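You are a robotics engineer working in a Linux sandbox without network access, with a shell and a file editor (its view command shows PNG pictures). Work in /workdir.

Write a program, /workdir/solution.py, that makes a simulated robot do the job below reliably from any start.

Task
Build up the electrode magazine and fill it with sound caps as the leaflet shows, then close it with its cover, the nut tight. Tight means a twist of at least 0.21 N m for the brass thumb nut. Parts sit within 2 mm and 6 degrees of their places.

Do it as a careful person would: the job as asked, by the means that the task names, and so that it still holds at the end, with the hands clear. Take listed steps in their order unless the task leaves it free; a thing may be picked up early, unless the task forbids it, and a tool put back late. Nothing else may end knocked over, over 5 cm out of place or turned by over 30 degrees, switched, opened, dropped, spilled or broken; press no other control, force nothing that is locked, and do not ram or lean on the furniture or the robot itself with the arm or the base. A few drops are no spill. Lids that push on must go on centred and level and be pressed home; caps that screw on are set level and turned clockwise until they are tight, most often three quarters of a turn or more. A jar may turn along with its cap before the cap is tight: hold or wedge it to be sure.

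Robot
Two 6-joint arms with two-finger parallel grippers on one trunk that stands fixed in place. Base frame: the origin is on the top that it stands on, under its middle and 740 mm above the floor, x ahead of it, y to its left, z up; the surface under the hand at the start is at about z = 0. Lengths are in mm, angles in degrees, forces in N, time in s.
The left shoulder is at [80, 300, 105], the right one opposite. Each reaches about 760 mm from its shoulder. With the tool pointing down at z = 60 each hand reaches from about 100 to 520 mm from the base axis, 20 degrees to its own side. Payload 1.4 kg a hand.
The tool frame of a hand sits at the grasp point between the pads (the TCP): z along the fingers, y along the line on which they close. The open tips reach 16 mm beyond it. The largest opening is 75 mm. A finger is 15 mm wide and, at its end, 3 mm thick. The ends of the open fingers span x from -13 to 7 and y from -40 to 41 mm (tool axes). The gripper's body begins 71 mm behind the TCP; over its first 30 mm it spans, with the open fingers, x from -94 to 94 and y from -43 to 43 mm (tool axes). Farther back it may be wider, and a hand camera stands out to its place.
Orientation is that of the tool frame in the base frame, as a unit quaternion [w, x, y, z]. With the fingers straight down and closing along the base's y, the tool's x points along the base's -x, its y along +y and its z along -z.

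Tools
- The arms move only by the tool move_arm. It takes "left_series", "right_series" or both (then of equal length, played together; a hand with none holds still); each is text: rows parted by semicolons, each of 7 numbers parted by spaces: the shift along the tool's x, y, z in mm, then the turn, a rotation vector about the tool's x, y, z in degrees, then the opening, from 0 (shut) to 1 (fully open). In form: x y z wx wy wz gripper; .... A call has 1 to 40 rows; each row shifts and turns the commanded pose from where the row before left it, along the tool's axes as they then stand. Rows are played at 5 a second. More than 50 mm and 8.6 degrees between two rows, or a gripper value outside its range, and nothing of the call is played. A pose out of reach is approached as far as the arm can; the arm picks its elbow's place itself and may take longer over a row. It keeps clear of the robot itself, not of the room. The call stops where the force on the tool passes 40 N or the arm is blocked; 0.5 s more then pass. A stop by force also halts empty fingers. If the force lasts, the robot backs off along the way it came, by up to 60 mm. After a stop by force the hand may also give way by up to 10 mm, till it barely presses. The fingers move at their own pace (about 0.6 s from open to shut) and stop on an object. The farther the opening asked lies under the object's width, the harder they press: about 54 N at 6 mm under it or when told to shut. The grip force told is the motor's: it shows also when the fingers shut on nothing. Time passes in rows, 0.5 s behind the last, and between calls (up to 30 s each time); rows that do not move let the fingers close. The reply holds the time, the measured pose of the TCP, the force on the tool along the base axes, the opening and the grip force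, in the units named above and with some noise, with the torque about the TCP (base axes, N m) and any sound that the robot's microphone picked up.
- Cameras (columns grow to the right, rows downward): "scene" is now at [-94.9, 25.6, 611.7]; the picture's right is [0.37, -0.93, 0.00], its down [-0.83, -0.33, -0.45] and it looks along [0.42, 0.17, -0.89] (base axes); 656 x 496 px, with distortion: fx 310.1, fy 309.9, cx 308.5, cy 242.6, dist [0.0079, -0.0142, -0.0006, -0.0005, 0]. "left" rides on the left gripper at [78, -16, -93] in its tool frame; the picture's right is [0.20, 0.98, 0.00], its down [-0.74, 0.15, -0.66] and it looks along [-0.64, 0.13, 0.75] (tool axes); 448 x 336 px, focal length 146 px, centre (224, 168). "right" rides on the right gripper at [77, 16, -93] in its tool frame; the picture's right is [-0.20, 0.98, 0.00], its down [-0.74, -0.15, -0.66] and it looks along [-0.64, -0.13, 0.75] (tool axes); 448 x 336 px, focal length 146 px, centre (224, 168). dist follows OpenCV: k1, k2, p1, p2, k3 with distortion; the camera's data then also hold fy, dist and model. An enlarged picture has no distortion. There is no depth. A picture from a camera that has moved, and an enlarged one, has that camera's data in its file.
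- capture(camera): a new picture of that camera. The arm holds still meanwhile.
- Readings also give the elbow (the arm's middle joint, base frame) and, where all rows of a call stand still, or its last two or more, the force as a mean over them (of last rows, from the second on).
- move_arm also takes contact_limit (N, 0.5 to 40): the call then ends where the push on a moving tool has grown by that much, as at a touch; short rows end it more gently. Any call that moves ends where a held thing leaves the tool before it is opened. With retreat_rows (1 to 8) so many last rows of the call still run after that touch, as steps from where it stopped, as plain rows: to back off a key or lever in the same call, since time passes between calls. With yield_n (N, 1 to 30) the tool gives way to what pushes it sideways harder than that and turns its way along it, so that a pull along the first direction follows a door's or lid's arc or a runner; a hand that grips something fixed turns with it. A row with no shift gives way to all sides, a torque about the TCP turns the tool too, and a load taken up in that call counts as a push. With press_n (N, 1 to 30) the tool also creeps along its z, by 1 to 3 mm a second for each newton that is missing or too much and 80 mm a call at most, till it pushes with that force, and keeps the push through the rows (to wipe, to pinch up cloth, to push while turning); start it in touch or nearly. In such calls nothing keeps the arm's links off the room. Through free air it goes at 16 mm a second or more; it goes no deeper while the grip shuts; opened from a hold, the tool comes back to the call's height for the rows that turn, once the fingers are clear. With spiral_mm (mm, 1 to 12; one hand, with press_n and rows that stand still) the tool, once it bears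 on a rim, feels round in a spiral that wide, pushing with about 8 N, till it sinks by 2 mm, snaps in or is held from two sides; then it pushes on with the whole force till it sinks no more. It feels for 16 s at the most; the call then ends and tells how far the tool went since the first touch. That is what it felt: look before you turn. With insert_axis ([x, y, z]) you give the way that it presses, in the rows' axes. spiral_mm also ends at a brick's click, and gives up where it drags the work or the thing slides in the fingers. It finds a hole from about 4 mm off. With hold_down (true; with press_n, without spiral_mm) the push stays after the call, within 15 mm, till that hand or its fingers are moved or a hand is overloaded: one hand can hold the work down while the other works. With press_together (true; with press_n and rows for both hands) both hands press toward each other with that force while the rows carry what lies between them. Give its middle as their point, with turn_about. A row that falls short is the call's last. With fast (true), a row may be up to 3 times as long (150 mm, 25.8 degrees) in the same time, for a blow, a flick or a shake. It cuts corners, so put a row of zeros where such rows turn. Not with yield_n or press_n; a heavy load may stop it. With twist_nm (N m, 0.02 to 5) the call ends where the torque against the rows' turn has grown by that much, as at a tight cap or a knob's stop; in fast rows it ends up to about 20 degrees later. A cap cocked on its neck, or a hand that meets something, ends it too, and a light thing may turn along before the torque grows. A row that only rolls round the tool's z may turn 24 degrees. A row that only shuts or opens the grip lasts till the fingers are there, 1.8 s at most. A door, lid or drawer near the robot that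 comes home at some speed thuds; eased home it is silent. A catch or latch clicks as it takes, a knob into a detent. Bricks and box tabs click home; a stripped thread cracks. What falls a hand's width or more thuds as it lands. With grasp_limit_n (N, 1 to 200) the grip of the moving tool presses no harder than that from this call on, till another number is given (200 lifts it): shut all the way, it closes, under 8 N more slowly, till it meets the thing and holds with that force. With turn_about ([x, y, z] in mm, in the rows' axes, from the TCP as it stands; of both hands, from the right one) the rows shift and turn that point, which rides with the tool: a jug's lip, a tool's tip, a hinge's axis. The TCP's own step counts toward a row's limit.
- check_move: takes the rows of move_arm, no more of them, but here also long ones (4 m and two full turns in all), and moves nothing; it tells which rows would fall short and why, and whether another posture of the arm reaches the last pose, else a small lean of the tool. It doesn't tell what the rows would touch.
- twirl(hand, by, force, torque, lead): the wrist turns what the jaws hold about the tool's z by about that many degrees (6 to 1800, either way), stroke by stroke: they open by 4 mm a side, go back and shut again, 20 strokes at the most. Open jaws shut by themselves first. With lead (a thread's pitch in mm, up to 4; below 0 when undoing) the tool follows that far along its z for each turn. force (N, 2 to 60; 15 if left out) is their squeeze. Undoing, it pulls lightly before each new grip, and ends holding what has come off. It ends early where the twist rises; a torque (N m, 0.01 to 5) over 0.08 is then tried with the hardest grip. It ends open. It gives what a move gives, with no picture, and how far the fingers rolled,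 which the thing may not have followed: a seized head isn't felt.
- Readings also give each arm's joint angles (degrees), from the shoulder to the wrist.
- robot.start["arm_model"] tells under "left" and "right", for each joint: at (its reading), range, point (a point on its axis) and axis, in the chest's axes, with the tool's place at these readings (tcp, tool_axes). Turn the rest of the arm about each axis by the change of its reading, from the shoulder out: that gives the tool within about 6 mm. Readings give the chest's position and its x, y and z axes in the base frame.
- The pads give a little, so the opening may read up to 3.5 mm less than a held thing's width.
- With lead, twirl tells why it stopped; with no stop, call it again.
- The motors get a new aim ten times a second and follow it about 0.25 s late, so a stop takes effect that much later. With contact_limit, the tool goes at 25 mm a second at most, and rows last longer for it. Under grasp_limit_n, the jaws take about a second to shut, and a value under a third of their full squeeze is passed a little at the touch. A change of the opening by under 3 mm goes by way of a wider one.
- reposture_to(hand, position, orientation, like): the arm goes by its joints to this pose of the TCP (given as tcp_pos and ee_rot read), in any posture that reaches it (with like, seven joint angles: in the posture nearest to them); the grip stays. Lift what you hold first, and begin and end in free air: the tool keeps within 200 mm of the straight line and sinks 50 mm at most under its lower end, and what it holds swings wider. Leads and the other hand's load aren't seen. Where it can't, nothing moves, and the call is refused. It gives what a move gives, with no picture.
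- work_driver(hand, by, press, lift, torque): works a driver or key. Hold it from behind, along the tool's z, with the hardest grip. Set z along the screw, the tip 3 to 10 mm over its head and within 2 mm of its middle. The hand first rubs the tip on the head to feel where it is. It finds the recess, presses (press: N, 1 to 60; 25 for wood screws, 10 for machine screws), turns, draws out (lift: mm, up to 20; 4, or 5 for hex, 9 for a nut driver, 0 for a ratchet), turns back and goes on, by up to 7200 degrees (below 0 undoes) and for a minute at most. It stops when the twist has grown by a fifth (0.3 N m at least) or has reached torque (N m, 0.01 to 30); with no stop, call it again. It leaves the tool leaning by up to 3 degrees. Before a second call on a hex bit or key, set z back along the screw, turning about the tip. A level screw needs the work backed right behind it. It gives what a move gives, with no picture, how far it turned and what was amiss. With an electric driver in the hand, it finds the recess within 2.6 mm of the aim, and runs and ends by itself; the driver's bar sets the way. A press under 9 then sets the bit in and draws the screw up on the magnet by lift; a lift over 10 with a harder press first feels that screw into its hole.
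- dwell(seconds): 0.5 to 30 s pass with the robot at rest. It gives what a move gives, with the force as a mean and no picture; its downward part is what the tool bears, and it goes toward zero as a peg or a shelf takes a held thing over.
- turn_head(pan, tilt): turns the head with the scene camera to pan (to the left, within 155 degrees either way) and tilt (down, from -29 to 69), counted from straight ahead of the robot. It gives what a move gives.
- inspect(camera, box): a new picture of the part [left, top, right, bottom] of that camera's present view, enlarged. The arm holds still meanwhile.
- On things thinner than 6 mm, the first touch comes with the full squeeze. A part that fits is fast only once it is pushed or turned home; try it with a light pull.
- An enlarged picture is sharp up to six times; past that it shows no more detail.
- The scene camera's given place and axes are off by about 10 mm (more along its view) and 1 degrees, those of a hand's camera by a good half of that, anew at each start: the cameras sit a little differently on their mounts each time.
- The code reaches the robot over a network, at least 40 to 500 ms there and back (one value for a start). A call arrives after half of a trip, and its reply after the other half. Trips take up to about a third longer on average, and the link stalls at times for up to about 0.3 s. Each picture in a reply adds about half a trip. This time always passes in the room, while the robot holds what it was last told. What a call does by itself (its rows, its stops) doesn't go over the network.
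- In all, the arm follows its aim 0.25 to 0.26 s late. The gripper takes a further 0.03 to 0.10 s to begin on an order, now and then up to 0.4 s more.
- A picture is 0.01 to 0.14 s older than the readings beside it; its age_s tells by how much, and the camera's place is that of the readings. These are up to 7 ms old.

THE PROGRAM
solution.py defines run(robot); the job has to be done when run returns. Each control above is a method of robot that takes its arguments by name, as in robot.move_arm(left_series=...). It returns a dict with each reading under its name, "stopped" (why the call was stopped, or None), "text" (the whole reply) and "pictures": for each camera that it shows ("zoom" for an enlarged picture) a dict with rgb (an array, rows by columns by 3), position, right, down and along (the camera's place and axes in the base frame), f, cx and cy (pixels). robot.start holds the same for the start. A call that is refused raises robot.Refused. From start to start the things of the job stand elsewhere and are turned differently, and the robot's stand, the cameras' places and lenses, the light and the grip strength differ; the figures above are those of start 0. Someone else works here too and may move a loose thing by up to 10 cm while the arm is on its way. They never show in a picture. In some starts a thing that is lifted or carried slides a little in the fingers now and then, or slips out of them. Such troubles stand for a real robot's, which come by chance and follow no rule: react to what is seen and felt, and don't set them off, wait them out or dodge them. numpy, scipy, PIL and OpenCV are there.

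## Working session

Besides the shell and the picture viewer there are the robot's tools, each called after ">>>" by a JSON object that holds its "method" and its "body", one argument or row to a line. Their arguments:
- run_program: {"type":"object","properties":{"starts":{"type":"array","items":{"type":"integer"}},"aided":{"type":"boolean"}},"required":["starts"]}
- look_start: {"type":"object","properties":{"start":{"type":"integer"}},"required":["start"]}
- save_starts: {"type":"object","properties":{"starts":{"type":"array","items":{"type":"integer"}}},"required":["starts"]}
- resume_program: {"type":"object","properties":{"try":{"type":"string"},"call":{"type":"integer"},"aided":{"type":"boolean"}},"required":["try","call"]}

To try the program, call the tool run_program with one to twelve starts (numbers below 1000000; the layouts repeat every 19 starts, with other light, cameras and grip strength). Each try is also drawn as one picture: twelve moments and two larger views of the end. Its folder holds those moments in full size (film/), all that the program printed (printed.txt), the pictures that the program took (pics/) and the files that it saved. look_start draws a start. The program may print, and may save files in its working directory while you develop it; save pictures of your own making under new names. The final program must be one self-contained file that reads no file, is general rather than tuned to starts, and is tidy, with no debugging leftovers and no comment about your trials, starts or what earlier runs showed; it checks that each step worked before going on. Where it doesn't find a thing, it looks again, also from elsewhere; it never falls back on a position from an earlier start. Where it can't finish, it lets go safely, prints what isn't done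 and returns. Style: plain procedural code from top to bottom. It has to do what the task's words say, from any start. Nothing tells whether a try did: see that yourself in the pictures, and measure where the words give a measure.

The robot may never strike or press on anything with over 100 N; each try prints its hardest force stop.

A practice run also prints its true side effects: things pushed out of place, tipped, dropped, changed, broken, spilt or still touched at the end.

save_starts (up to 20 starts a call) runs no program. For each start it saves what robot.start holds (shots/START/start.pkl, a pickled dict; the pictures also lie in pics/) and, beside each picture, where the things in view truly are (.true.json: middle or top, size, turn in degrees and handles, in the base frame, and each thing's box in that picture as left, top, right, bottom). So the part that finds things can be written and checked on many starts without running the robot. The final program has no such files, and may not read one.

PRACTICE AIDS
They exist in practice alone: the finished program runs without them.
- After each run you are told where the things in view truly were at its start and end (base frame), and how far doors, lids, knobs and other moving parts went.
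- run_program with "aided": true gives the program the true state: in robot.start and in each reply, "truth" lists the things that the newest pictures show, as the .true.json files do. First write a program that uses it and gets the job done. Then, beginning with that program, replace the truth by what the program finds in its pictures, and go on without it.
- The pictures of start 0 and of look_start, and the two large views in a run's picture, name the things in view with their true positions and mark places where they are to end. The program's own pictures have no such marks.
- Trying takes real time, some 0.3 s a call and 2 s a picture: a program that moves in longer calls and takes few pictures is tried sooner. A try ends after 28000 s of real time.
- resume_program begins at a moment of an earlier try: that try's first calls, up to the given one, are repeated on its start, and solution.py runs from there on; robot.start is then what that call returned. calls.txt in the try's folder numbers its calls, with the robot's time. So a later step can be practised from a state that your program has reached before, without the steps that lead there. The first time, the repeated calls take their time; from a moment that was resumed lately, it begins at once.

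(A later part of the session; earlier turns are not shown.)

View /workdir/pics/a.png

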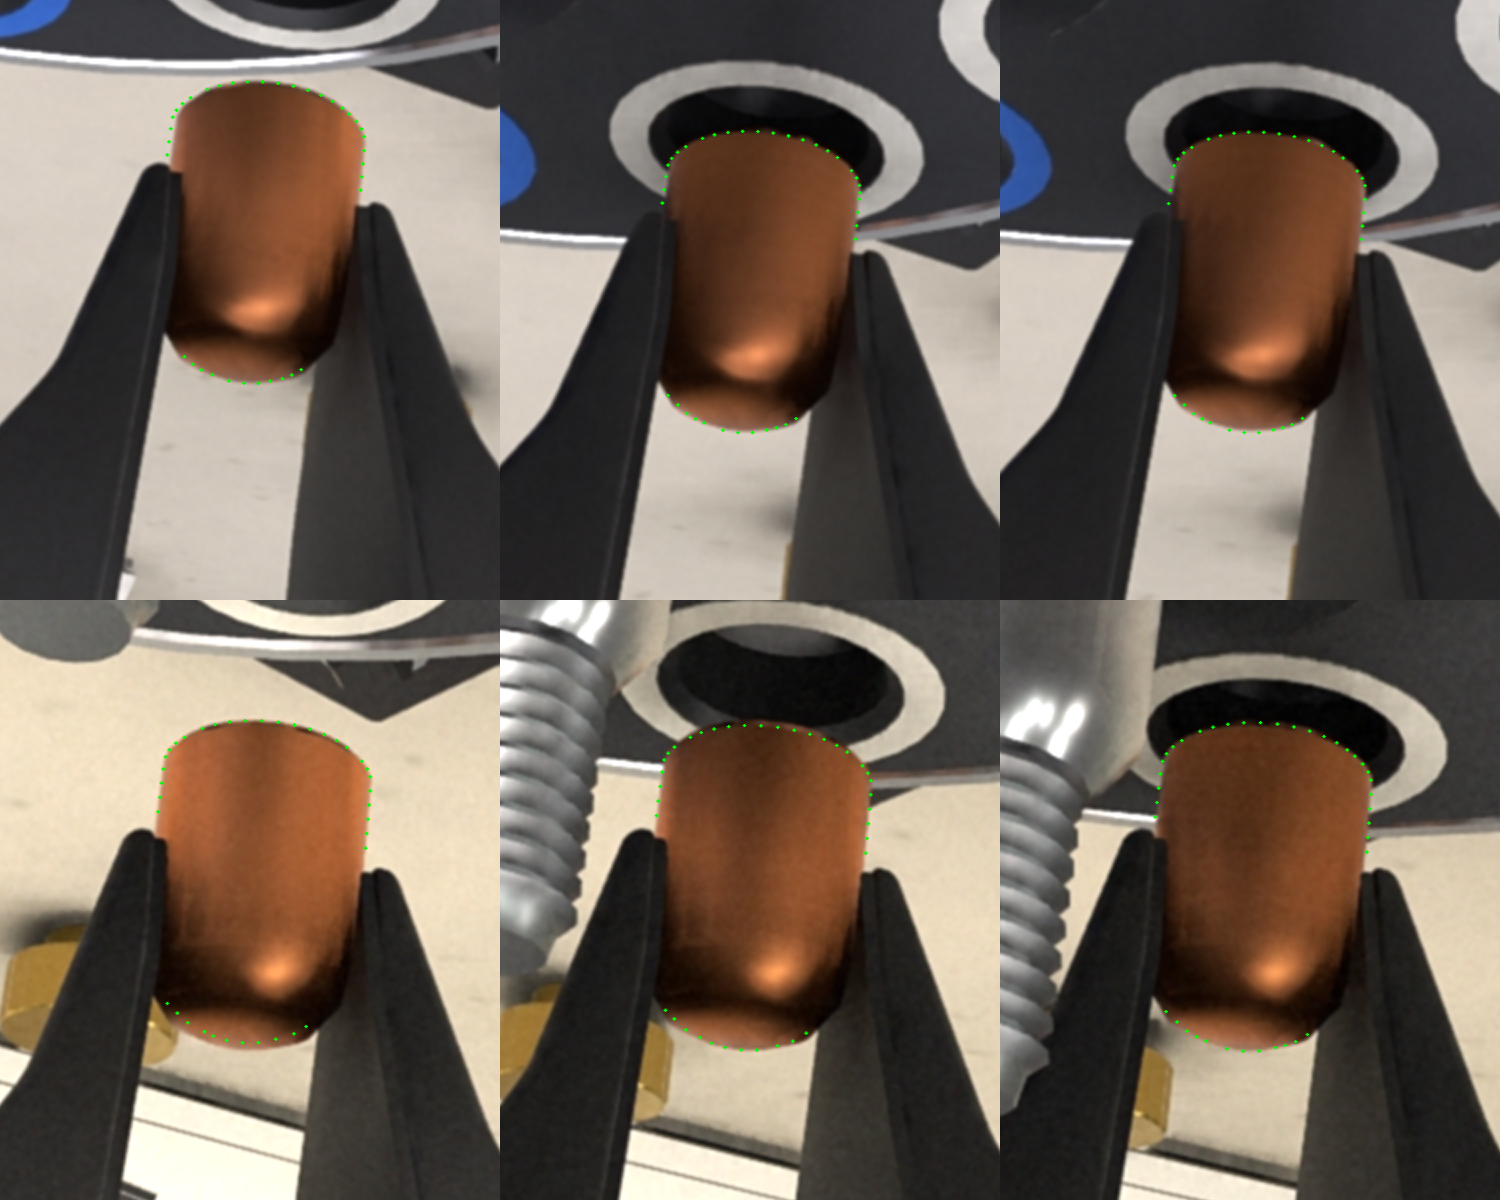

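```bash
cd /workdir; wc -l src/*.py dev/*.py; cat dev/rec.py; cat src/pz_run.py
```

```text
   146 src/p1_geometry.py
   135 src/p2_shapes.py
   149 src/p3_vision.py
   181 src/p4_filter.py
   173 src/p5_motion.py
   102 src/p6_room.py
   282 src/p7_survey.py
   191 src/p8_plan.py
   208 src/p9_handle.py
    94 src/pa_nut.py
    81 src/pz_run.py
    50 dev/exp1.py
    21 dev/exp10.py
    24 dev/exp11.py
    33 dev/exp12.py
    18 dev/exp13.py
    42 dev/exp2.py
    41 dev/exp3.py
    22 dev/exp4.py
    25 dev/exp5.py
    15 dev/exp6.py
    22 dev/exp7.py
    21 dev/exp8.py
    19 dev/exp9.py
    59 dev/kin.py
     3 dev/nutonly.py
    91 dev/rec.py
     7 dev/state.py
     7 dev/state_017_276.py
    38 dev/vis.py
  2300 total


import pickle, time, traceback, functools
np.set_printoptions(precision=1, suppress=True, linewidth=200)
DEV = SimpleNamespace(n=0, t=0, truth={}, job=None, out=None, depth=0, reply=None, fresh=[])
SHORT = {'black cap carrier': 'carrier', 'red end stop': 'red', 'domed copper cap': 'copper', 'pointed silver cap': 'silver',
         'clear magazine cover': 'cover', 'brass thumb nut': 'nut', 'burnt welding cap': 'burnt'}

def log(*a):
    DEV.out.write(f"{DEV.n:4d} {DEV.t:6.1f} " + "  " * DEV.depth + " ".join(f"{x:.2f}" if isinstance(x, (float, np.floating)) else str(x) for x in a) + "\n"); DEV.out.flush()

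def pack(r):
    r = dict(r); r['pictures'] = {k: dict(p, rgb=cv2.imencode('.png', np.asarray(p['rgb']))[1]) for k, p in (r.get('pictures') or {}).items()}
    return r

def seen_reply(name, k, r):
    DEV.n += 1; DEV.t = r.get('time_s', DEV.t); DEV.reply = r
    if r.get('truth'): DEV.fresh = r['truth']
    if r.get('stopped'): log('STOPPED', name, r['stopped'], r.get('left_contact_force'), r.get('right_contact_force'))
    if name == 'twirl' or 'out of reach' in r.get('text', '') or 'fall short' in r.get('text', ''): log(name.upper(), [l for l in r['text'].split('\n') if not l.startswith(('left_', 'right_', 'chest', 'head', 'time'))], [r.get(h + n) for h in SIDE for n in ('_contact_force', '_torque') if not DEV.job.arms[h].parked])
    if r.get('sound') or 'sound' in r.get('text', ''): log('SOUND', [l for l in r.get('text', '').split('\n') if 'sound' in l])

class Recorder:
    def __init__(s, robot):
        s.robot, s.start, s.Refused, s.f = robot, robot.start, robot.Refused, open('rec.pkl', 'wb')
        pickle.dump(('start', {}, pack(robot.start)), s.f)
    def __getattr__(s, name):
        def call(**k):
            try: r = getattr(s.robot, name)(**k)
            except s.Refused as e:
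                pickle.dump((name, k, str(e)), s.f); s.f.flush(); DEV.n += 1; log('REFUSED', name, e); raise
            pickle.dump((name, k, pack(r)), s.f); s.f.flush(); seen_reply(name, k, r)
            return r
        return call

def traced(name, before=None, after=None):
    f = globals()[name]
    @functools.wraps(f)
    def g(*a, **k):
        if before:
            log(name, *before(*a, **k)); DEV.depth += 1
        try: r = f(*a, **k)
        finally: DEV.depth -= bool(before)
        if after:
            x = after(r, *a, **k)
            if x is not None: log(name, '->', *x)
        return r
    globals()[name] = g

def p3(pose): return pose[:3, 3]
def fitx(fit): return ('none',) if not fit else ('sup', fit.support, 'surp', fit.surprise, 'n', fit.count)
def true_near(kind, point):
    c = [t for t in DEV.fresh if SHORT.get(t['name']) == kind]
    if not c: return ''
    t = min(c, key=lambda t: length(np.array(t['centre']) - point))
    return f"true {t['centre']} tilt {t['tilt']}"
def heldx(job, hand):
    arm = job.arms[hand]
    if arm.part is None: return ()
    pose = tool_pose(job, hand) @ hold_of(job, hand)
    rel = np.linalg.inv(job.fixed['housing']) @ pose
    return ('rel', p3(rel), 'lean', lean(rel) / DEG, 'yaw', heading(rel[:3, 0]) / DEG, 'open', arm.opening, true_near(arm.part.kind, middle(SimpleNamespace(kind=arm.part.kind, pose=pose))))
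def thingx(t): return (t.kind, middle(t), 'lean', lean(t.pose) / DEG)
def keep(job): DEV.job = job; return None

traced('new_job', None, lambda r, *a: keep(r))
traced('survey', lambda job: (), lambda r, job: (r, 'housing', p3(job.fixed['housing']) if job.fixed else None, '; '.join(f"{t.kind} {middle(t).round().astype(int)} {'L' * int(is_lying(t.pose))} {t.support:.2f}" for t in job.loose)))
traced('park', None, lambda r, job, hand: None if r else (hand, r))
traced('calibrate', lambda job, hand: (hand,), lambda r, job, hand: (r, 'zero', job.errors[SLOT[hand, 'zero']] / DEG, 'base', job.errors[SLOT[hand, 'base']] / POSE_UNITS, 'mount', job.errors[SLOT[hand, 'mount']] / POSE_UNITS))
traced('find_fingers', None, lambda r, *a: (r,))
traced('look_at_magazine', None, lambda r, job, hand, *a, **k: fitx(r) + ((step_between(r.prior, r.pose) / POSE_UNITS,) if r else ()) + heldx(job, hand))
traced('look_at_part', None, lambda r, job, hand, thing, *a: fitx(r) + ((step_between(r.prior, r.pose) / POSE_UNITS,) if r else ()) + thingx(thing) + (true_near(thing.kind, middle(thing)),))
traced('look_at_held', None, lambda r, job, hand, *a: fitx(r) + ((step_between(r.prior, r.pose) / POSE_UNITS,) if r else ()) + heldx(job, hand))
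traced('plan_grasp', None, lambda r, job, thing, seat: thingx(thing) + ((r[0], 'tilt', (np.pi - lean(r[1])) / DEG, 'q', rough_joints(job, *r) / DEG) if r else ('none',)))
for _n in ('pick', 'set_down', 'put_in', 'let_go', 'seat_part'):
    traced(_n, lambda job, hand, *a, **k: (hand,), lambda r, *a, **k: (r,))
traced('move_tool', None, lambda r, job, hand, pose, rises, *a, **k: (r, np.array(rises), 'miss', p3(tool_pose(job, hand)) - p3(lifted(hand, pose, rises[-1])), 'F', DEV.reply.get(hand + '_contact_force')))
for _n in ('line_up', 'screw_on', 'start_thread'):
    traced(_n, lambda job, hand, *a, **k: (hand,), lambda r, *a, **k: (r,))
for _n in ('aim', 'lower', 'twist_felt', 'regrip_nut'):
    traced(_n, None, lambda r, *a, **k: (r,))
traced('turn_hand', None, lambda r, job, hand, *a, **k: (r, DEV.reply.get(hand + '_torque'), 'q6', job.arms[hand].q[5] / DEG))
traced('travel', None, lambda r, *a, **k: None if r else (r,))

real_run = run
def run(robot):
    DEV.out = open('log.txt', 'w'); t0 = time.time()
    try: real_run(Recorder(robot))
    except Exception:
        log(traceback.format_exc()); print(traceback.format_exc()[-600:])
    log('END', time.time() - t0)


# ---------------------------------------------------------------------------------------------
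# The job, step by step
# ---------------------------------------------------------------------------------------------

ORDER = ("carrier", "red", "copper", "silver", "cover", "nut")
SEAT_HEIGHT = {"carrier": DISH_FLOOR, "cover": DISH_FLOOR + 25, "nut": NUT_SEAT}


def seat_pose(job, kind, ring=None):
    if kind in SEAT_HEIGHT:
        return job.fixed["housing"] @ shift(z=SEAT_HEIGHT[kind])
    return job.fixed["carrier"] @ shift(*RING_CENTRES[ring, :2])


def free_rings(job, kind):
    taken = [thing.ring for thing in job.seated]
    return [ring for ring, wants in enumerate(RING_KINDS) if wants == kind and ring not in taken] or [None]


def seat_part(job, hand):
    """Put the held part in a seat, or, where the hand can't reach one, down for another grasp."""
    arm = job.arms[hand]
    thing, hold = arm.part, hold_of(job, hand)
    options = []
    for ring in free_rings(job, thing.kind):
        seat = seat_pose(job, thing.kind, ring)
        goals, costs = seat_options(job, hand, thing.kind, squared_hold(hold, thing.kind), seat, 5)
        options.append((costs.min(), ring, np.linalg.inv(seat) @ goals[np.argmin(costs)]))
    cost, ring, turned = min(options, key=lambda option: option[0])
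    if cost == np.inf:
        return set_down(job, hand, seat)
    if thing.kind == "nut":
        twist = screw_on(job, hand)
        print("twist", twist)
        if not twist:
            return False
    elif not put_in(job, hand, lambda: seat_pose(job, thing.kind, ring) @ turned):
        return False
    thing.pose, thing.ring = seat_pose(job, thing.kind, ring), ring
    job.seated.append(thing)
    if thing.kind == "carrier":
        job.fixed["carrier"] = thing.pose
        forget(job, "carrier", spread=np.diag((POSE_UNITS * [0.5, 0.5, 0.2, 0.1, 0.1, 0.8]) ** 2))
    return let_go(job, hand)


def fetch(job, kind):
    """Move one part of a kind a step on. Returns False where the work top has to be surveyed anew."""
    seat = seat_pose(job, kind, free_rings(job, kind)[0])
    things = [thing for thing in job.loose if thing.kind == kind]
    for thing in sorted(things, key=lambda thing: length(thing.pose[:3, 3] - seat[:3, 3]) - 500 * min(thing.support, 0.6)):
        plan = plan_grasp(job, thing, seat)
        if plan:
            break
    else:
        return False
    hand, grasp = plan
    if not park(job, OTHER[hand]):
        return False
    if not job.arms[hand].known:
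        return calibrate(job, hand)
    outcome = pick(job, hand, thing, grasp)
    return outcome == "moved" or (outcome == "held" and seat_part(job, hand))


def run(robot):
    job = new_job(robot)
    for _ in range(5):
        for hand, arm in job.arms.items():
            if arm.part is not None and not (is_holding(job, hand) and set_down(job, hand, job.fixed["housing"])):
                arm.part = None
            park(job, hand)
        going = survey(job)
        for kind in ORDER:
            while going and wanted(job, kind):
                going = fetch(job, kind)
        if going:
            return
    print("not done")
```

```bash
cd /workdir; cat src/p1_geometry.py src/p2_shapes.py
```

```text
"""Build up, fill and close the electrode magazine.

The arms' readings are some millimetres and degrees off, so every part and every seat is measured
with the hand cameras: outline models are fitted to the edges in enlarged pictures, and a Kalman
filter learns the errors of the arms and cameras from those fits. Lengths are in mm, angles in
radians, poses are 4 x 4 matrices, and a part's frame lies in its foot with z along its axis.
"""
from types import SimpleNamespace

import cv2
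import numpy as np
from scipy import ndimage
from scipy.spatial.transform import Rotation

DEG = np.pi / 180
UP = np.array([0.0, 0.0, 1.0])

# ---------------------------------------------------------------------------------------------
# Poses and arm kinematics
# ---------------------------------------------------------------------------------------------

SIDE = {"left": 1.0, "right": -1.0}
OTHER = {"left": "right", "right": "left"}
SHOULDER = {hand: np.array([60.0, 300.0 * side, 105.0]) for hand, side in SIDE.items()}
LINKS = np.array([[0, 0, 0], [20, 0, 0], [0, 0, 264], [-60, 0, 245], [0, 0, 74], [0, 0, 35.3]])
JOINT_AXES = (2, 1, 1, 1, 0, 2)
FLANGE_TO_TCP = np.array([44.0, 0.0, 131.0])
JOINT_RANGE = DEG * np.array([[-147, -87, 3, -87, -87, -117], [147, 117, 174, 87, 87, 117]])
LINK_MASSES = ((1, (0, 0, 132), 1.47), (2, (-50, 0, 120), 0.98), (3, (-20, 0, 60), 0.47),
               (4, (0, 0, 30), 0.4), (5, (0, 0, 50), 0.7))


def shift(x=0.0, y=0.0, z=0.0):
    pose = np.eye(4)
    pose[:3, 3] = x, y, z
    return pose


def turn(axis, angle):
    """Pose, or array of poses, turned about the x (0), y (1) or z (2) axis."""
    pose = np.zeros(np.shape(angle) + (4, 4))
    i, j = (axis + 1) % 3, (axis + 2) % 3
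    pose[..., axis, axis] = pose[..., 3, 3] = 1
    pose[..., i, i] = pose[..., j, j] = np.cos(angle)
    pose[..., j, i] = np.sin(angle)
    pose[..., i, j] = -pose[..., j, i]
    return pose


def nudge(step):
    """Pose, or array of poses, from a shift followed by a rotation vector."""
    step = np.asarray(step, float)
    pose = np.zeros(step.shape[:-1] + (4, 4))
    pose[..., :3, :3] = Rotation.from_rotvec(step[..., 3:]).as_matrix()
    pose[..., :3, 3] = step[..., :3]
    pose[..., 3, 3] = 1
    return pose


def step_between(start, end):
    """The step for which start @ nudge(step) is end."""
    pose = np.linalg.inv(start) @ end
    return np.concatenate([pose[..., :3, 3], Rotation.from_matrix(pose[..., :3, :3]).as_rotvec()], -1)


def place(pose, points):
    """Points given in the frame of a pose, or of each of many poses, seen from outside."""
    return np.asarray(points, float) @ np.swapaxes(pose[..., :3, :3], -1, -2) + pose[..., None, :3, 3]


def length(vectors):
    return np.linalg.norm(vectors, axis=-1)


def heading(vector):
    return np.arctan2(vector[..., 1], vector[..., 0])


def lean(pose):
    return np.arccos(np.clip(pose[..., 2, 2], -1, 1))


def link_frames(hand, q):
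    """The frames of the six joints and of the tool, for one or many sets of joint angles."""
    pose, frames = shift(*SHOULDER[hand]), []
    for index, axis in enumerate(JOINT_AXES):
        pose = pose @ shift(*LINKS[index]) @ turn(axis, q[..., index])
        frames.append(pose)
    return frames + [pose @ shift(*FLANGE_TO_TCP)]


def forward(hand, q):
    return link_frames(hand, q)[-1]


def inverse(hand, pose):
    """Joint angles for one or many tool poses; NaN where the arm is too short."""
    wrist = pose[..., :3, 3] - pose[..., :3, :3] @ (FLANGE_TO_TCP + LINKS[5]) - SHOULDER[hand]
    swing = heading(wrist)
    rest = turn(2, -swing) @ pose
    pitch = np.arctan2(rest[..., 0, 2], rest[..., 2, 2]) % (2 * np.pi)
    out = length(wrist[..., :2]) - LINKS[1, 0] - LINKS[4, 2] * np.sin(pitch)
    high = wrist[..., 2] - LINKS[4, 2] * np.cos(pitch)
    upper, fore = LINKS[2, 2], length(LINKS[3])
    cosine = (out ** 2 + high ** 2 - upper ** 2 - fore ** 2) / (2 * upper * fore)
    bend = np.arccos(np.where(np.abs(cosine) < 1, cosine, np.nan))
    shoulder = np.arctan2(out, high) - np.arctan2(fore * np.sin(bend), upper + fore * np.cos(bend))
    elbow = bend + np.arctan2(-LINKS[3, 0], LINKS[3, 2])
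    return np.stack([swing, shoulder, elbow, pitch - shoulder - elbow,
                     -np.arcsin(np.clip(rest[..., 1, 2], -1, 1)),
                     np.arctan2(rest[..., 1, 0], rest[..., 1, 1])], -1)


def joint_room(q):
    """How far the joints are from their stops and from a straight elbow; below 0 is out of reach."""
    room = np.minimum(q - JOINT_RANGE[0], JOINT_RANGE[1] - q)
    room[..., 2] = np.minimum(room[..., 2], q[..., 2] - 22 * DEG)
    return np.nan_to_num(room.min(-1), nan=-1.0)


def gravity_torques(hand, q, masses=LINK_MASSES):
    frames = link_frames(hand, q)
    torques = np.zeros(6)
    for link, centre, mass in masses:
        weight_at = place(frames[link], [centre])[0]
        for joint in range(link + 1):
            arm, axis = weight_at - frames[joint][:3, 3], frames[joint][:3, JOINT_AXES[joint]]
            torques[joint] += 9.81e-3 * mass * (arm[0] * axis[1] - arm[1] * axis[0])
    return torques


def tool_turn(yaw, tilt, roll=0.0):
    """Fingers down, swung out by tilt toward the heading yaw, then rolled about their own line."""
    return turn(2, yaw) @ turn(1, np.pi - np.asarray(tilt)) @ turn(2, roll)


def read_joints(reply, hand):
    """Joint angles of a reply, sharpened by the more finely told place of the tool."""
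    q = DEG * np.array(reply[hand + "_joint angles"])[[0, 1, 3, 4, 5, 6]] - [0, 0, 0, 0, np.pi / 2, 0]
    q[[0, 4, 5]] *= -SIDE[hand]
    frames = link_frames(hand, q)
    tcp = frames[-1][:3, 3]
    levers = np.array([np.cross(frame[:3, axis], tcp - frame[:3, 3])
                       for frame, axis in zip(frames, JOINT_AXES)]).T
    miss = np.array(reply[hand + "_tcp_pos"]) - tcp
    return q + levers.T @ np.linalg.solve(levers @ levers.T + 80 ** 2 * np.eye(3), miss)


# ---------------------------------------------------------------------------------------------
# The parts and their outlines. An outline is an array of rows: a point, the direction of the
# edge there, and +1 or -1 if the picture is brighter to its left or right (0 if either may be).
# ---------------------------------------------------------------------------------------------

DOME = [(8 * np.cos(angle), 14 + 8 * np.sin(angle)) for angle in DEG * np.arange(0, 90, 14)]
PROFILES = {
    "copper": [(7.4, 0), (8, 0.6)] + DOME,
    "silver": [(7.4, 0), (8, 0.6), (8, 16), (2.5, 23)],
    "red": [(7.4, 0), (8, 0.6), (8, 12), (9.5, 13), (9.5, 21), (8.5, 22)],
    "burnt": [(8, 0), (8, 14), (9, 15), (9, 19)],
    "nut": [(8.5, 0), (9, 0.5), (9, 6), (15.3, 6), (15.8, 6.5), (15.8, 17.5), (15.3, 18)],
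}
RING_KINDS = ("red", "copper", "copper", "silver", "copper", "silver", "silver", "copper", "copper",
              "silver", "copper")
RING_ANGLES = np.arange(11) * 2 * np.pi / 11
RING_CENTRES = np.stack([58 * np.cos(RING_ANGLES), 58 * np.sin(RING_ANGLES), np.full(11, 8.0)], 1)
PLATE_CORNERS = np.array([[-88.0, -95, 0], [88, -95, 0], [88, 95, 0], [-88, 95, 0]])
LABEL = np.array([[78.15, -55.25, 8], [87.3, -55.25, 8], [87.3, 55.25, 8], [78.15, 55.25, 8]])
DISH_FLOOR, DISH_RIM, SPINDLE_TOP = 24.0, 30.5, 76.5
SPINDLE = [(6, DISH_FLOOR), (6, 62), (4, 65), (4, 75.5), (3.2, SPINDLE_TOP)]
PIN = [(3.8, DISH_FLOOR), (3.8, 34), (2.85, 35.4)]


def circle(radius, centre, count, bright=0):
    """Level circle; bright is +1 if its inside is the brighter side."""
    angles = (np.arange(count) + 0.5) * 2 * np.pi / count
    out = np.stack([np.cos(angles), np.sin(angles), np.zeros(count)], 1)
    return np.column_stack([centre + radius * out, np.cross(UP, out), np.full(count, bright)])


def segment(start, end, count, bright=0):
    start, end = np.asarray(start, float), np.asarray(end, float)
    points = start + (np.arange(count)[:, None] + 0.5) / count * (end - start)
    return np.column_stack([points, np.tile([*(end - start) / length(end - start), bright], (count, 1))])


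def turned_outline(profile, eye, centre=(0.0, 0.0, 0.0), spacing=1.2):
    """Silhouette of a turned body, given by (radius, height) pairs, as seen from eye."""
    eye = eye - centre
    corners = np.array([(0, profile[0][1]), *profile, (0, profile[-1][1])], float)
    slopes = np.diff(corners, axis=0)
    offsets = slopes[:, 1] * corners[:-1, 0] + slopes[:, 0] * (eye[2] - corners[:-1, 1])
    rows = []
    for index, (radius, height) in enumerate(corners[1:-1]):
        rim = circle(radius, height * UP, max(12, int(2 * np.pi * radius / spacing)))
        facing = np.outer(rim[:, :2] @ eye[:2] / radius, slopes[index:index + 2, 1]) > offsets[index:index + 2]
        if slopes[index, 0] * slopes[index + 1, 1] > slopes[index, 1] * slopes[index + 1, 0]:
            rows.append(rim[facing[:, 0] != facing[:, 1]])
    for low, high, slope, offset in zip(corners, corners[1:], slopes, offsets):
        span = slope[1] * length(eye[:2])
        if abs(offset) < span and length(slope) > 1.6:
            for angle in heading(eye) + np.arccos(offset / span) * np.array([-1, 1]):
                ends = [(r * np.cos(angle), r * np.sin(angle), z) for r, z in (low, high)]
                rows.append(segment(*ends, max(1, int(length(slope) / spacing))))
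    rows = np.vstack(rows)
    for radius, height in profile:
        rows = rows[~behind_disc(rows, eye, radius - 0.3, height)]
    rows[:, :3] += centre
    return rows


def behind_disc(rows, eye, radius, height, centre=(0.0, 0.0)):
    """Which points a level disc hides from eye."""
    share = (height - rows[:, 2]) / (eye[2] - rows[:, 2] + 1e-9)
    crossing = rows[:, :2] + share[:, None] * (eye[:2] - rows[:, :2])
    return (share > 1e-6) & (share < 1) & (length(crossing - centre) < radius)


def behind_post(rows, eye, radius, bottom, top, centre=(0.0, 0.0)):
    return np.any([behind_disc(rows, eye, radius, height, centre) for height in np.linspace(bottom, top, 6)], 0)


def housing_outline(eye, empty=True):
    rows = [circle(7, np.array([u, v, 8.8]), 14, 1) for u in (-73.25, 73.25) for v in (-80.25, 80.25)]
    core = PLATE_CORNERS - 1.3 * np.sign(PLATE_CORNERS)
    for start, end in zip(core, np.roll(core, -1, 0)):
        side = (start + end) / 2
        lift = UP * (1.3 if (eye - side) @ side > 0 else 6.2)
        bulge = np.cross(eye - side - lift, end - start)
        lift = lift + 1.3 * bulge / length(bulge) * np.sign(bulge @ side)
        rows.append(segment(start + lift, end + lift, 26, -1)[1:-1])
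    rows += [segment(LABEL[i], LABEL[(i + 1) % 4], count, 1) for i, count in enumerate((3, 12, 3, 12))]
    rows = np.vstack(rows)
    rim = circle(77, DISH_RIM * UP, 70, 1)
    rows = [rows[~behind_post(rows, eye, 77.5, 9, DISH_RIM)], rim[rim[:, :2] @ eye[:2] < 77 ** 2]]
    if empty:
        rows += [turned_outline(SPINDLE, eye, spacing=3), turned_outline(PIN, eye, np.array([32.1, 0, 0]), 2)]
    return np.vstack(rows)


def carrier_outline(eye):
    rings = np.vstack([circle(radius, centre, 14, bright) for centre in RING_CENTRES
                       for radius, bright in ((12.8, 1), (9.7, -1))])
    return rings[~behind_post(rings, eye, 19, 9, 25)]


def cover_outline(eye):
    rim = np.vstack([circle(74, 0, 90), circle(74, 3 * UP, 90)])
    rim = rim[(rim[:, :2] @ eye[:2] > 74 ** 2) == (rim[:, 2] == 0)]
    return np.vstack([rim[~behind_post(rim, eye, 17, 3, 16)], circle(6.5, 16 * UP, 30, -1), circle(15.6, 16 * UP, 30)])


def outline_of(kind, eye):
    if kind not in PROFILES:
        return {"housing": housing_outline, "carrier": carrier_outline, "cover": cover_outline}[kind](eye)
    rows = [turned_outline(PROFILES[kind], eye)]
    if eye[2] < -0.2 * length(eye):
        base = circle(7.7, 0, 40)
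        rows.append(base[base[:, :2] @ eye[:2] > 0.3 * 7.7 * length(eye[:2])])
    if kind == "nut":
        rows.append(circle(4.2, 18 * UP, 16, -1))
    if kind == "silver" and eye[2] > 0.7 * length(eye):
        rows.append(circle(2.5, 23 * UP, 16))
    return np.vstack(rows)


def finger_points(points, opening, side):
    """Points of one finger, given with y counted from its pad, in the tool's frame."""
    return (np.array(points, float) + [0, opening / 2, 0]) * [1, side, 1]


def open_fingers_outline(opening):
    chain = [(-46.7, 2.2, -30), (-16.2, 0, 2.4), (-3.7, 0, 16), (7, 0, 16), (7, 2.9, 16), (6.8, 7.7, -11),
             (6.7, 22, -45)]
    return np.vstack([segment(*finger_points(chain[i:i + 2], opening, side), count)
                      for side in (-1, 1) for i, count in enumerate((6, 8, 5, 4, 14, 8))])


FINGER_HULLS = (
    [(7, 0, 16), (7, 3, 16), (-4, 0, 16), (-4, 3, 16), (7, 0, -11), (7, 8, -11), (-29, 0, -11), (-29, 8, -11)],
    [(7, 0, -11), (7, 8, -11), (-29, 0, -11), (-29, 8, -11), (7, 2, -60), (7, 28, -60), (-88, 2, -60), (-88, 28, -60)])
BODY_HULL = [(x, y, z) for x in (-94, 2) for y in (-58, 58) for z in (-62, -110)]
```

```bash
cd /workdir; cat src/p3_vision.py
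```

```text
# ---------------------------------------------------------------------------------------------
# Fitting outlines to pictures. Poses here are those of a thing in the camera's frame.
# ---------------------------------------------------------------------------------------------

def make_view(picture, camera):
    """A picture with its lens, its told pose and a field of its edges' directions."""
    axes = np.stack([picture["right"], picture["down"], picture["along"]], 1)
    told = shift(*picture["position"])
    told[:3, :3] = Rotation.from_matrix(axes).as_matrix()
    image = cv2.GaussianBlur(np.asarray(picture["rgb"], np.float32), (0, 0), 0.9)
    across, down = (cv2.Sobel(image, -1, *order, scale=1 / 8) for order in ((1, 0), (0, 1)))
    xx, yy, xy = (cv2.GaussianBlur((a * b).sum(2), (0, 0), 0.8)
                  for a, b in ((across, across), (down, down), (across, down)))
    grain = float(np.percentile(xx + yy, 35))
    field = np.dstack([xx - yy, 2 * xy]) / (cv2.dilate(xx + yy, np.ones((3, 3))) + 6 * grain + 4)[..., None]
    return SimpleNamespace(camera=camera, told=told, image=image, field=field, grain=np.sqrt(grain),
                           focal=picture["f"], centre=np.array([picture["cx"], picture["cy"]]),
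                           clear=np.ones(image.shape[:2], np.uint8), blurred={})


def pixels(view, points):
    return view.centre + view.focal * points[..., :2] / np.maximum(points[..., 2:], 1.0)


def sample(image, spots):
    """Values of an image at pixel positions of any shape; 0 outside of it."""
    flat = spots.reshape(-1, 2).astype(np.float32)
    padded = np.pad(flat, ((0, -len(flat) % 1000), (0, 0))).reshape(-1, 1000, 2)
    values = cv2.remap(image, padded, None, cv2.INTER_LINEAR).reshape((-1,) + image.shape[2:])
    return values[:len(flat)].reshape(spots.shape[:-1] + image.shape[2:])


def hide(view, points, margin=3):
    """Rule out the part of the picture that the hull of these points covers."""
    hull = cv2.convexHull(np.clip(pixels(view, points), -9000, 9000).astype(np.int32))
    cv2.fillConvexPoly(view.clear, hull, 0)
    cv2.polylines(view.clear, [hull], True, 0, 2 * margin)
    view.blurred = {}


def projected(view, rows, pose):
    """Pixel positions of outline rows and the unit normals that point to their left."""
    spots = pixels(view, place(pose, rows[:, :3]))
    ahead = pixels(view, place(pose, rows[:, :3] + 0.1 * rows[:, 3:6])) - spots
    return spots, ahead[..., ::-1] * [1, -1] / (length(ahead)[..., None] + 1e-9)


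def visible_rows(view, outline, pose):
    rows = outline(np.linalg.inv(pose)[:3, 3])
    spots, _ = projected(view, rows, pose)
    inside = np.all((spots > 4) & (spots < np.array(view.clear.shape[::-1]) - 5), 1)
    return rows[inside & (sample(view.clear, spots) > 0)]


def doubled(normals):
    """Unit vectors with their angles doubled, which makes opposite directions alike."""
    return np.stack([normals[..., 0] ** 2 - normals[..., 1] ** 2, 2 * normals[..., 0] * normals[..., 1]], -1)


def edge_support(view, field, rows, pose):
    """How well the picture's edges run along each row of an outline, up to 1, for one or many poses."""
    spots, normals = projected(view, rows, pose)
    return (sample(field, spots) * doubled(normals)).sum(-1)


def nearest_edges(view, spots, normals, bright, reach):
    """Offset along each normal to the best edge within reach, and that edge's steepness."""
    offsets = np.arange(-reach - 1, reach + 1.01, 0.5)
    line = spots[:, None] + offsets[:, None] * normals[:, None]
    along = normals[:, None, ::-1] * [1.5, -1.5]
    colours = sum(sample(view.image, line + side * along) for side in (-1, 0, 1)) / 3
    rise = colours[:, 2:] - colours[:, :-2]
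    peak = colours.max(2)
    steep = np.where(bright[:, None] == 0, length(rise), bright[:, None] * (peak[:, 2:] - peak[:, :-2]))
    offsets = offsets[1:-1]
    crest = (steep[:, 1:-1] >= steep[:, :-2]) & (steep[:, 1:-1] > steep[:, 2:])
    worth = np.minimum(steep, 8 * view.grain + 0.3 * steep) / (1 + 2 * (offsets / reach) ** 2)
    best = np.argmax(worth[:, 1:-1] * crest, 1) + 1
    before, top, after = (steep[np.arange(len(spots)), best + k] for k in (-1, 0, 1))
    fine = 0.25 * (before - after) / np.minimum(before - 2 * top + after, -1e-6)
    return offsets[best] + np.clip(fine, -0.5, 0.5), top * crest.any(1)


def refine(view, outline, pose, prior, spread, reach):
    """Pull an outline onto the nearby edges, held by a prior pose with the covariance spread."""
    stiffness = np.linalg.inv(spread)
    for reach in np.maximum(reach * np.array([1, 0.7, 0.45, 0.25, 0]), 2.0):
        rows = visible_rows(view, outline, pose)
        if len(rows) < 10:
            return None
        spots, normals = projected(view, rows, pose)
        offsets, steep = nearest_edges(view, spots, normals, rows[:, 6], reach)
        edges = spots + offsets[:, None] * normals
        trust = np.clip(steep / (3 * view.grain + 1) - 0.5, 0, 1) * min(1.0, 40 / len(rows))
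        for _ in range(3):
            points = place(pose, rows[:, :3])
            misses = ((edges - pixels(view, points)) * normals).sum(1)
            scale = view.focal / points[:, 2]
            pull = scale[:, None] * np.column_stack([normals, -(normals * points[:, :2]).sum(1) / points[:, 2]])
            pull = pull @ pose[:3, :3]
            slopes = np.hstack([pull, np.cross(rows[:, :3], pull)])
            noise = 0.3 ** 2 + (0.12 * scale) ** 2
            weights = trust / noise / (1 + misses ** 2 / (noise + (0.2 * reach) ** 2)) ** 2
            firmness = stiffness + slopes.T @ (weights[:, None] * slopes)
            pose = pose @ nudge(np.linalg.solve(firmness, slopes.T @ (weights * misses)
                                                - stiffness @ step_between(prior, pose)))
    step = step_between(prior, pose)
    support = edge_support(view, view.field, rows, pose) * (steep > 0) / (1 + (misses ** 2 / (noise + 0.9)) ** 2)
    return SimpleNamespace(pose=pose, prior=prior, spread=np.linalg.inv(firmness), count=len(rows),
                           support=support.mean(), surprise=step @ stiffness @ step)


def search(view, outline, priors, tries=3000, keep=3):
    """The best fits of an outline near any of the priors: each a pose, its covariance and a bonus."""
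    random = np.random.default_rng(0)
    starts = []
    for prior, spread, bonus in priors:
        rows = visible_rows(view, outline, prior)
        if len(rows) < 10:
            continue
        rows = rows[np.linspace(0, len(rows) - 1, min(len(rows), 70)).astype(int)]
        root = np.linalg.cholesky(spread)
        steps = np.vstack([np.zeros(6), random.normal(0, 1.3, (tries, 6))])
        scatter = pixels(view, place(prior @ nudge(steps[:50] @ root.T), rows[:, :3])).std(0).mean()
        for share in (1, 0.15):
            blur = int(np.clip(scatter * np.sqrt(share * 25 / tries), 1, 8))
            if blur not in view.blurred:
                view.blurred[blur] = cv2.GaussianBlur(view.field * view.clear[..., None], (0, 0), blur)
            poses = prior @ nudge(steps @ root.T)
            scores = edge_support(view, view.blurred[blur], rows, poses).mean(1) * np.exp(-0.008 * (steps ** 2).sum(1))
            best = np.argsort(-scores)
            if share == 1:
                steps = np.repeat(steps[best[:tries // 100]], 50, 0)
                steps[np.arange(len(steps)) % 50 > 0] += random.normal(0, 0.2, (len(steps) // 50 * 49, 6))
        taken = []
        for index in best[:200]:
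            spots = pixels(view, place(poses[index], rows[:, :3]))
            if len(taken) < keep and all(length(spots - other).mean() > 4 * blur + 2 for other in taken):
                taken.append(spots)
                starts.append((scores[index] * blur ** 0.7 + bonus, bonus, poses[index], prior, spread, 3.0 * blur + 2))
    fits = []
    for _, bonus, *start in sorted(starts, key=lambda start: -start[0])[:2 * keep]:
        fit = refine(view, outline, *start)
        if fit:
            fit.worth = fit.support + bonus - 0.004 * fit.surprise
            fits.append(fit)
    return sorted(fits, key=lambda fit: -fit.worth)
```

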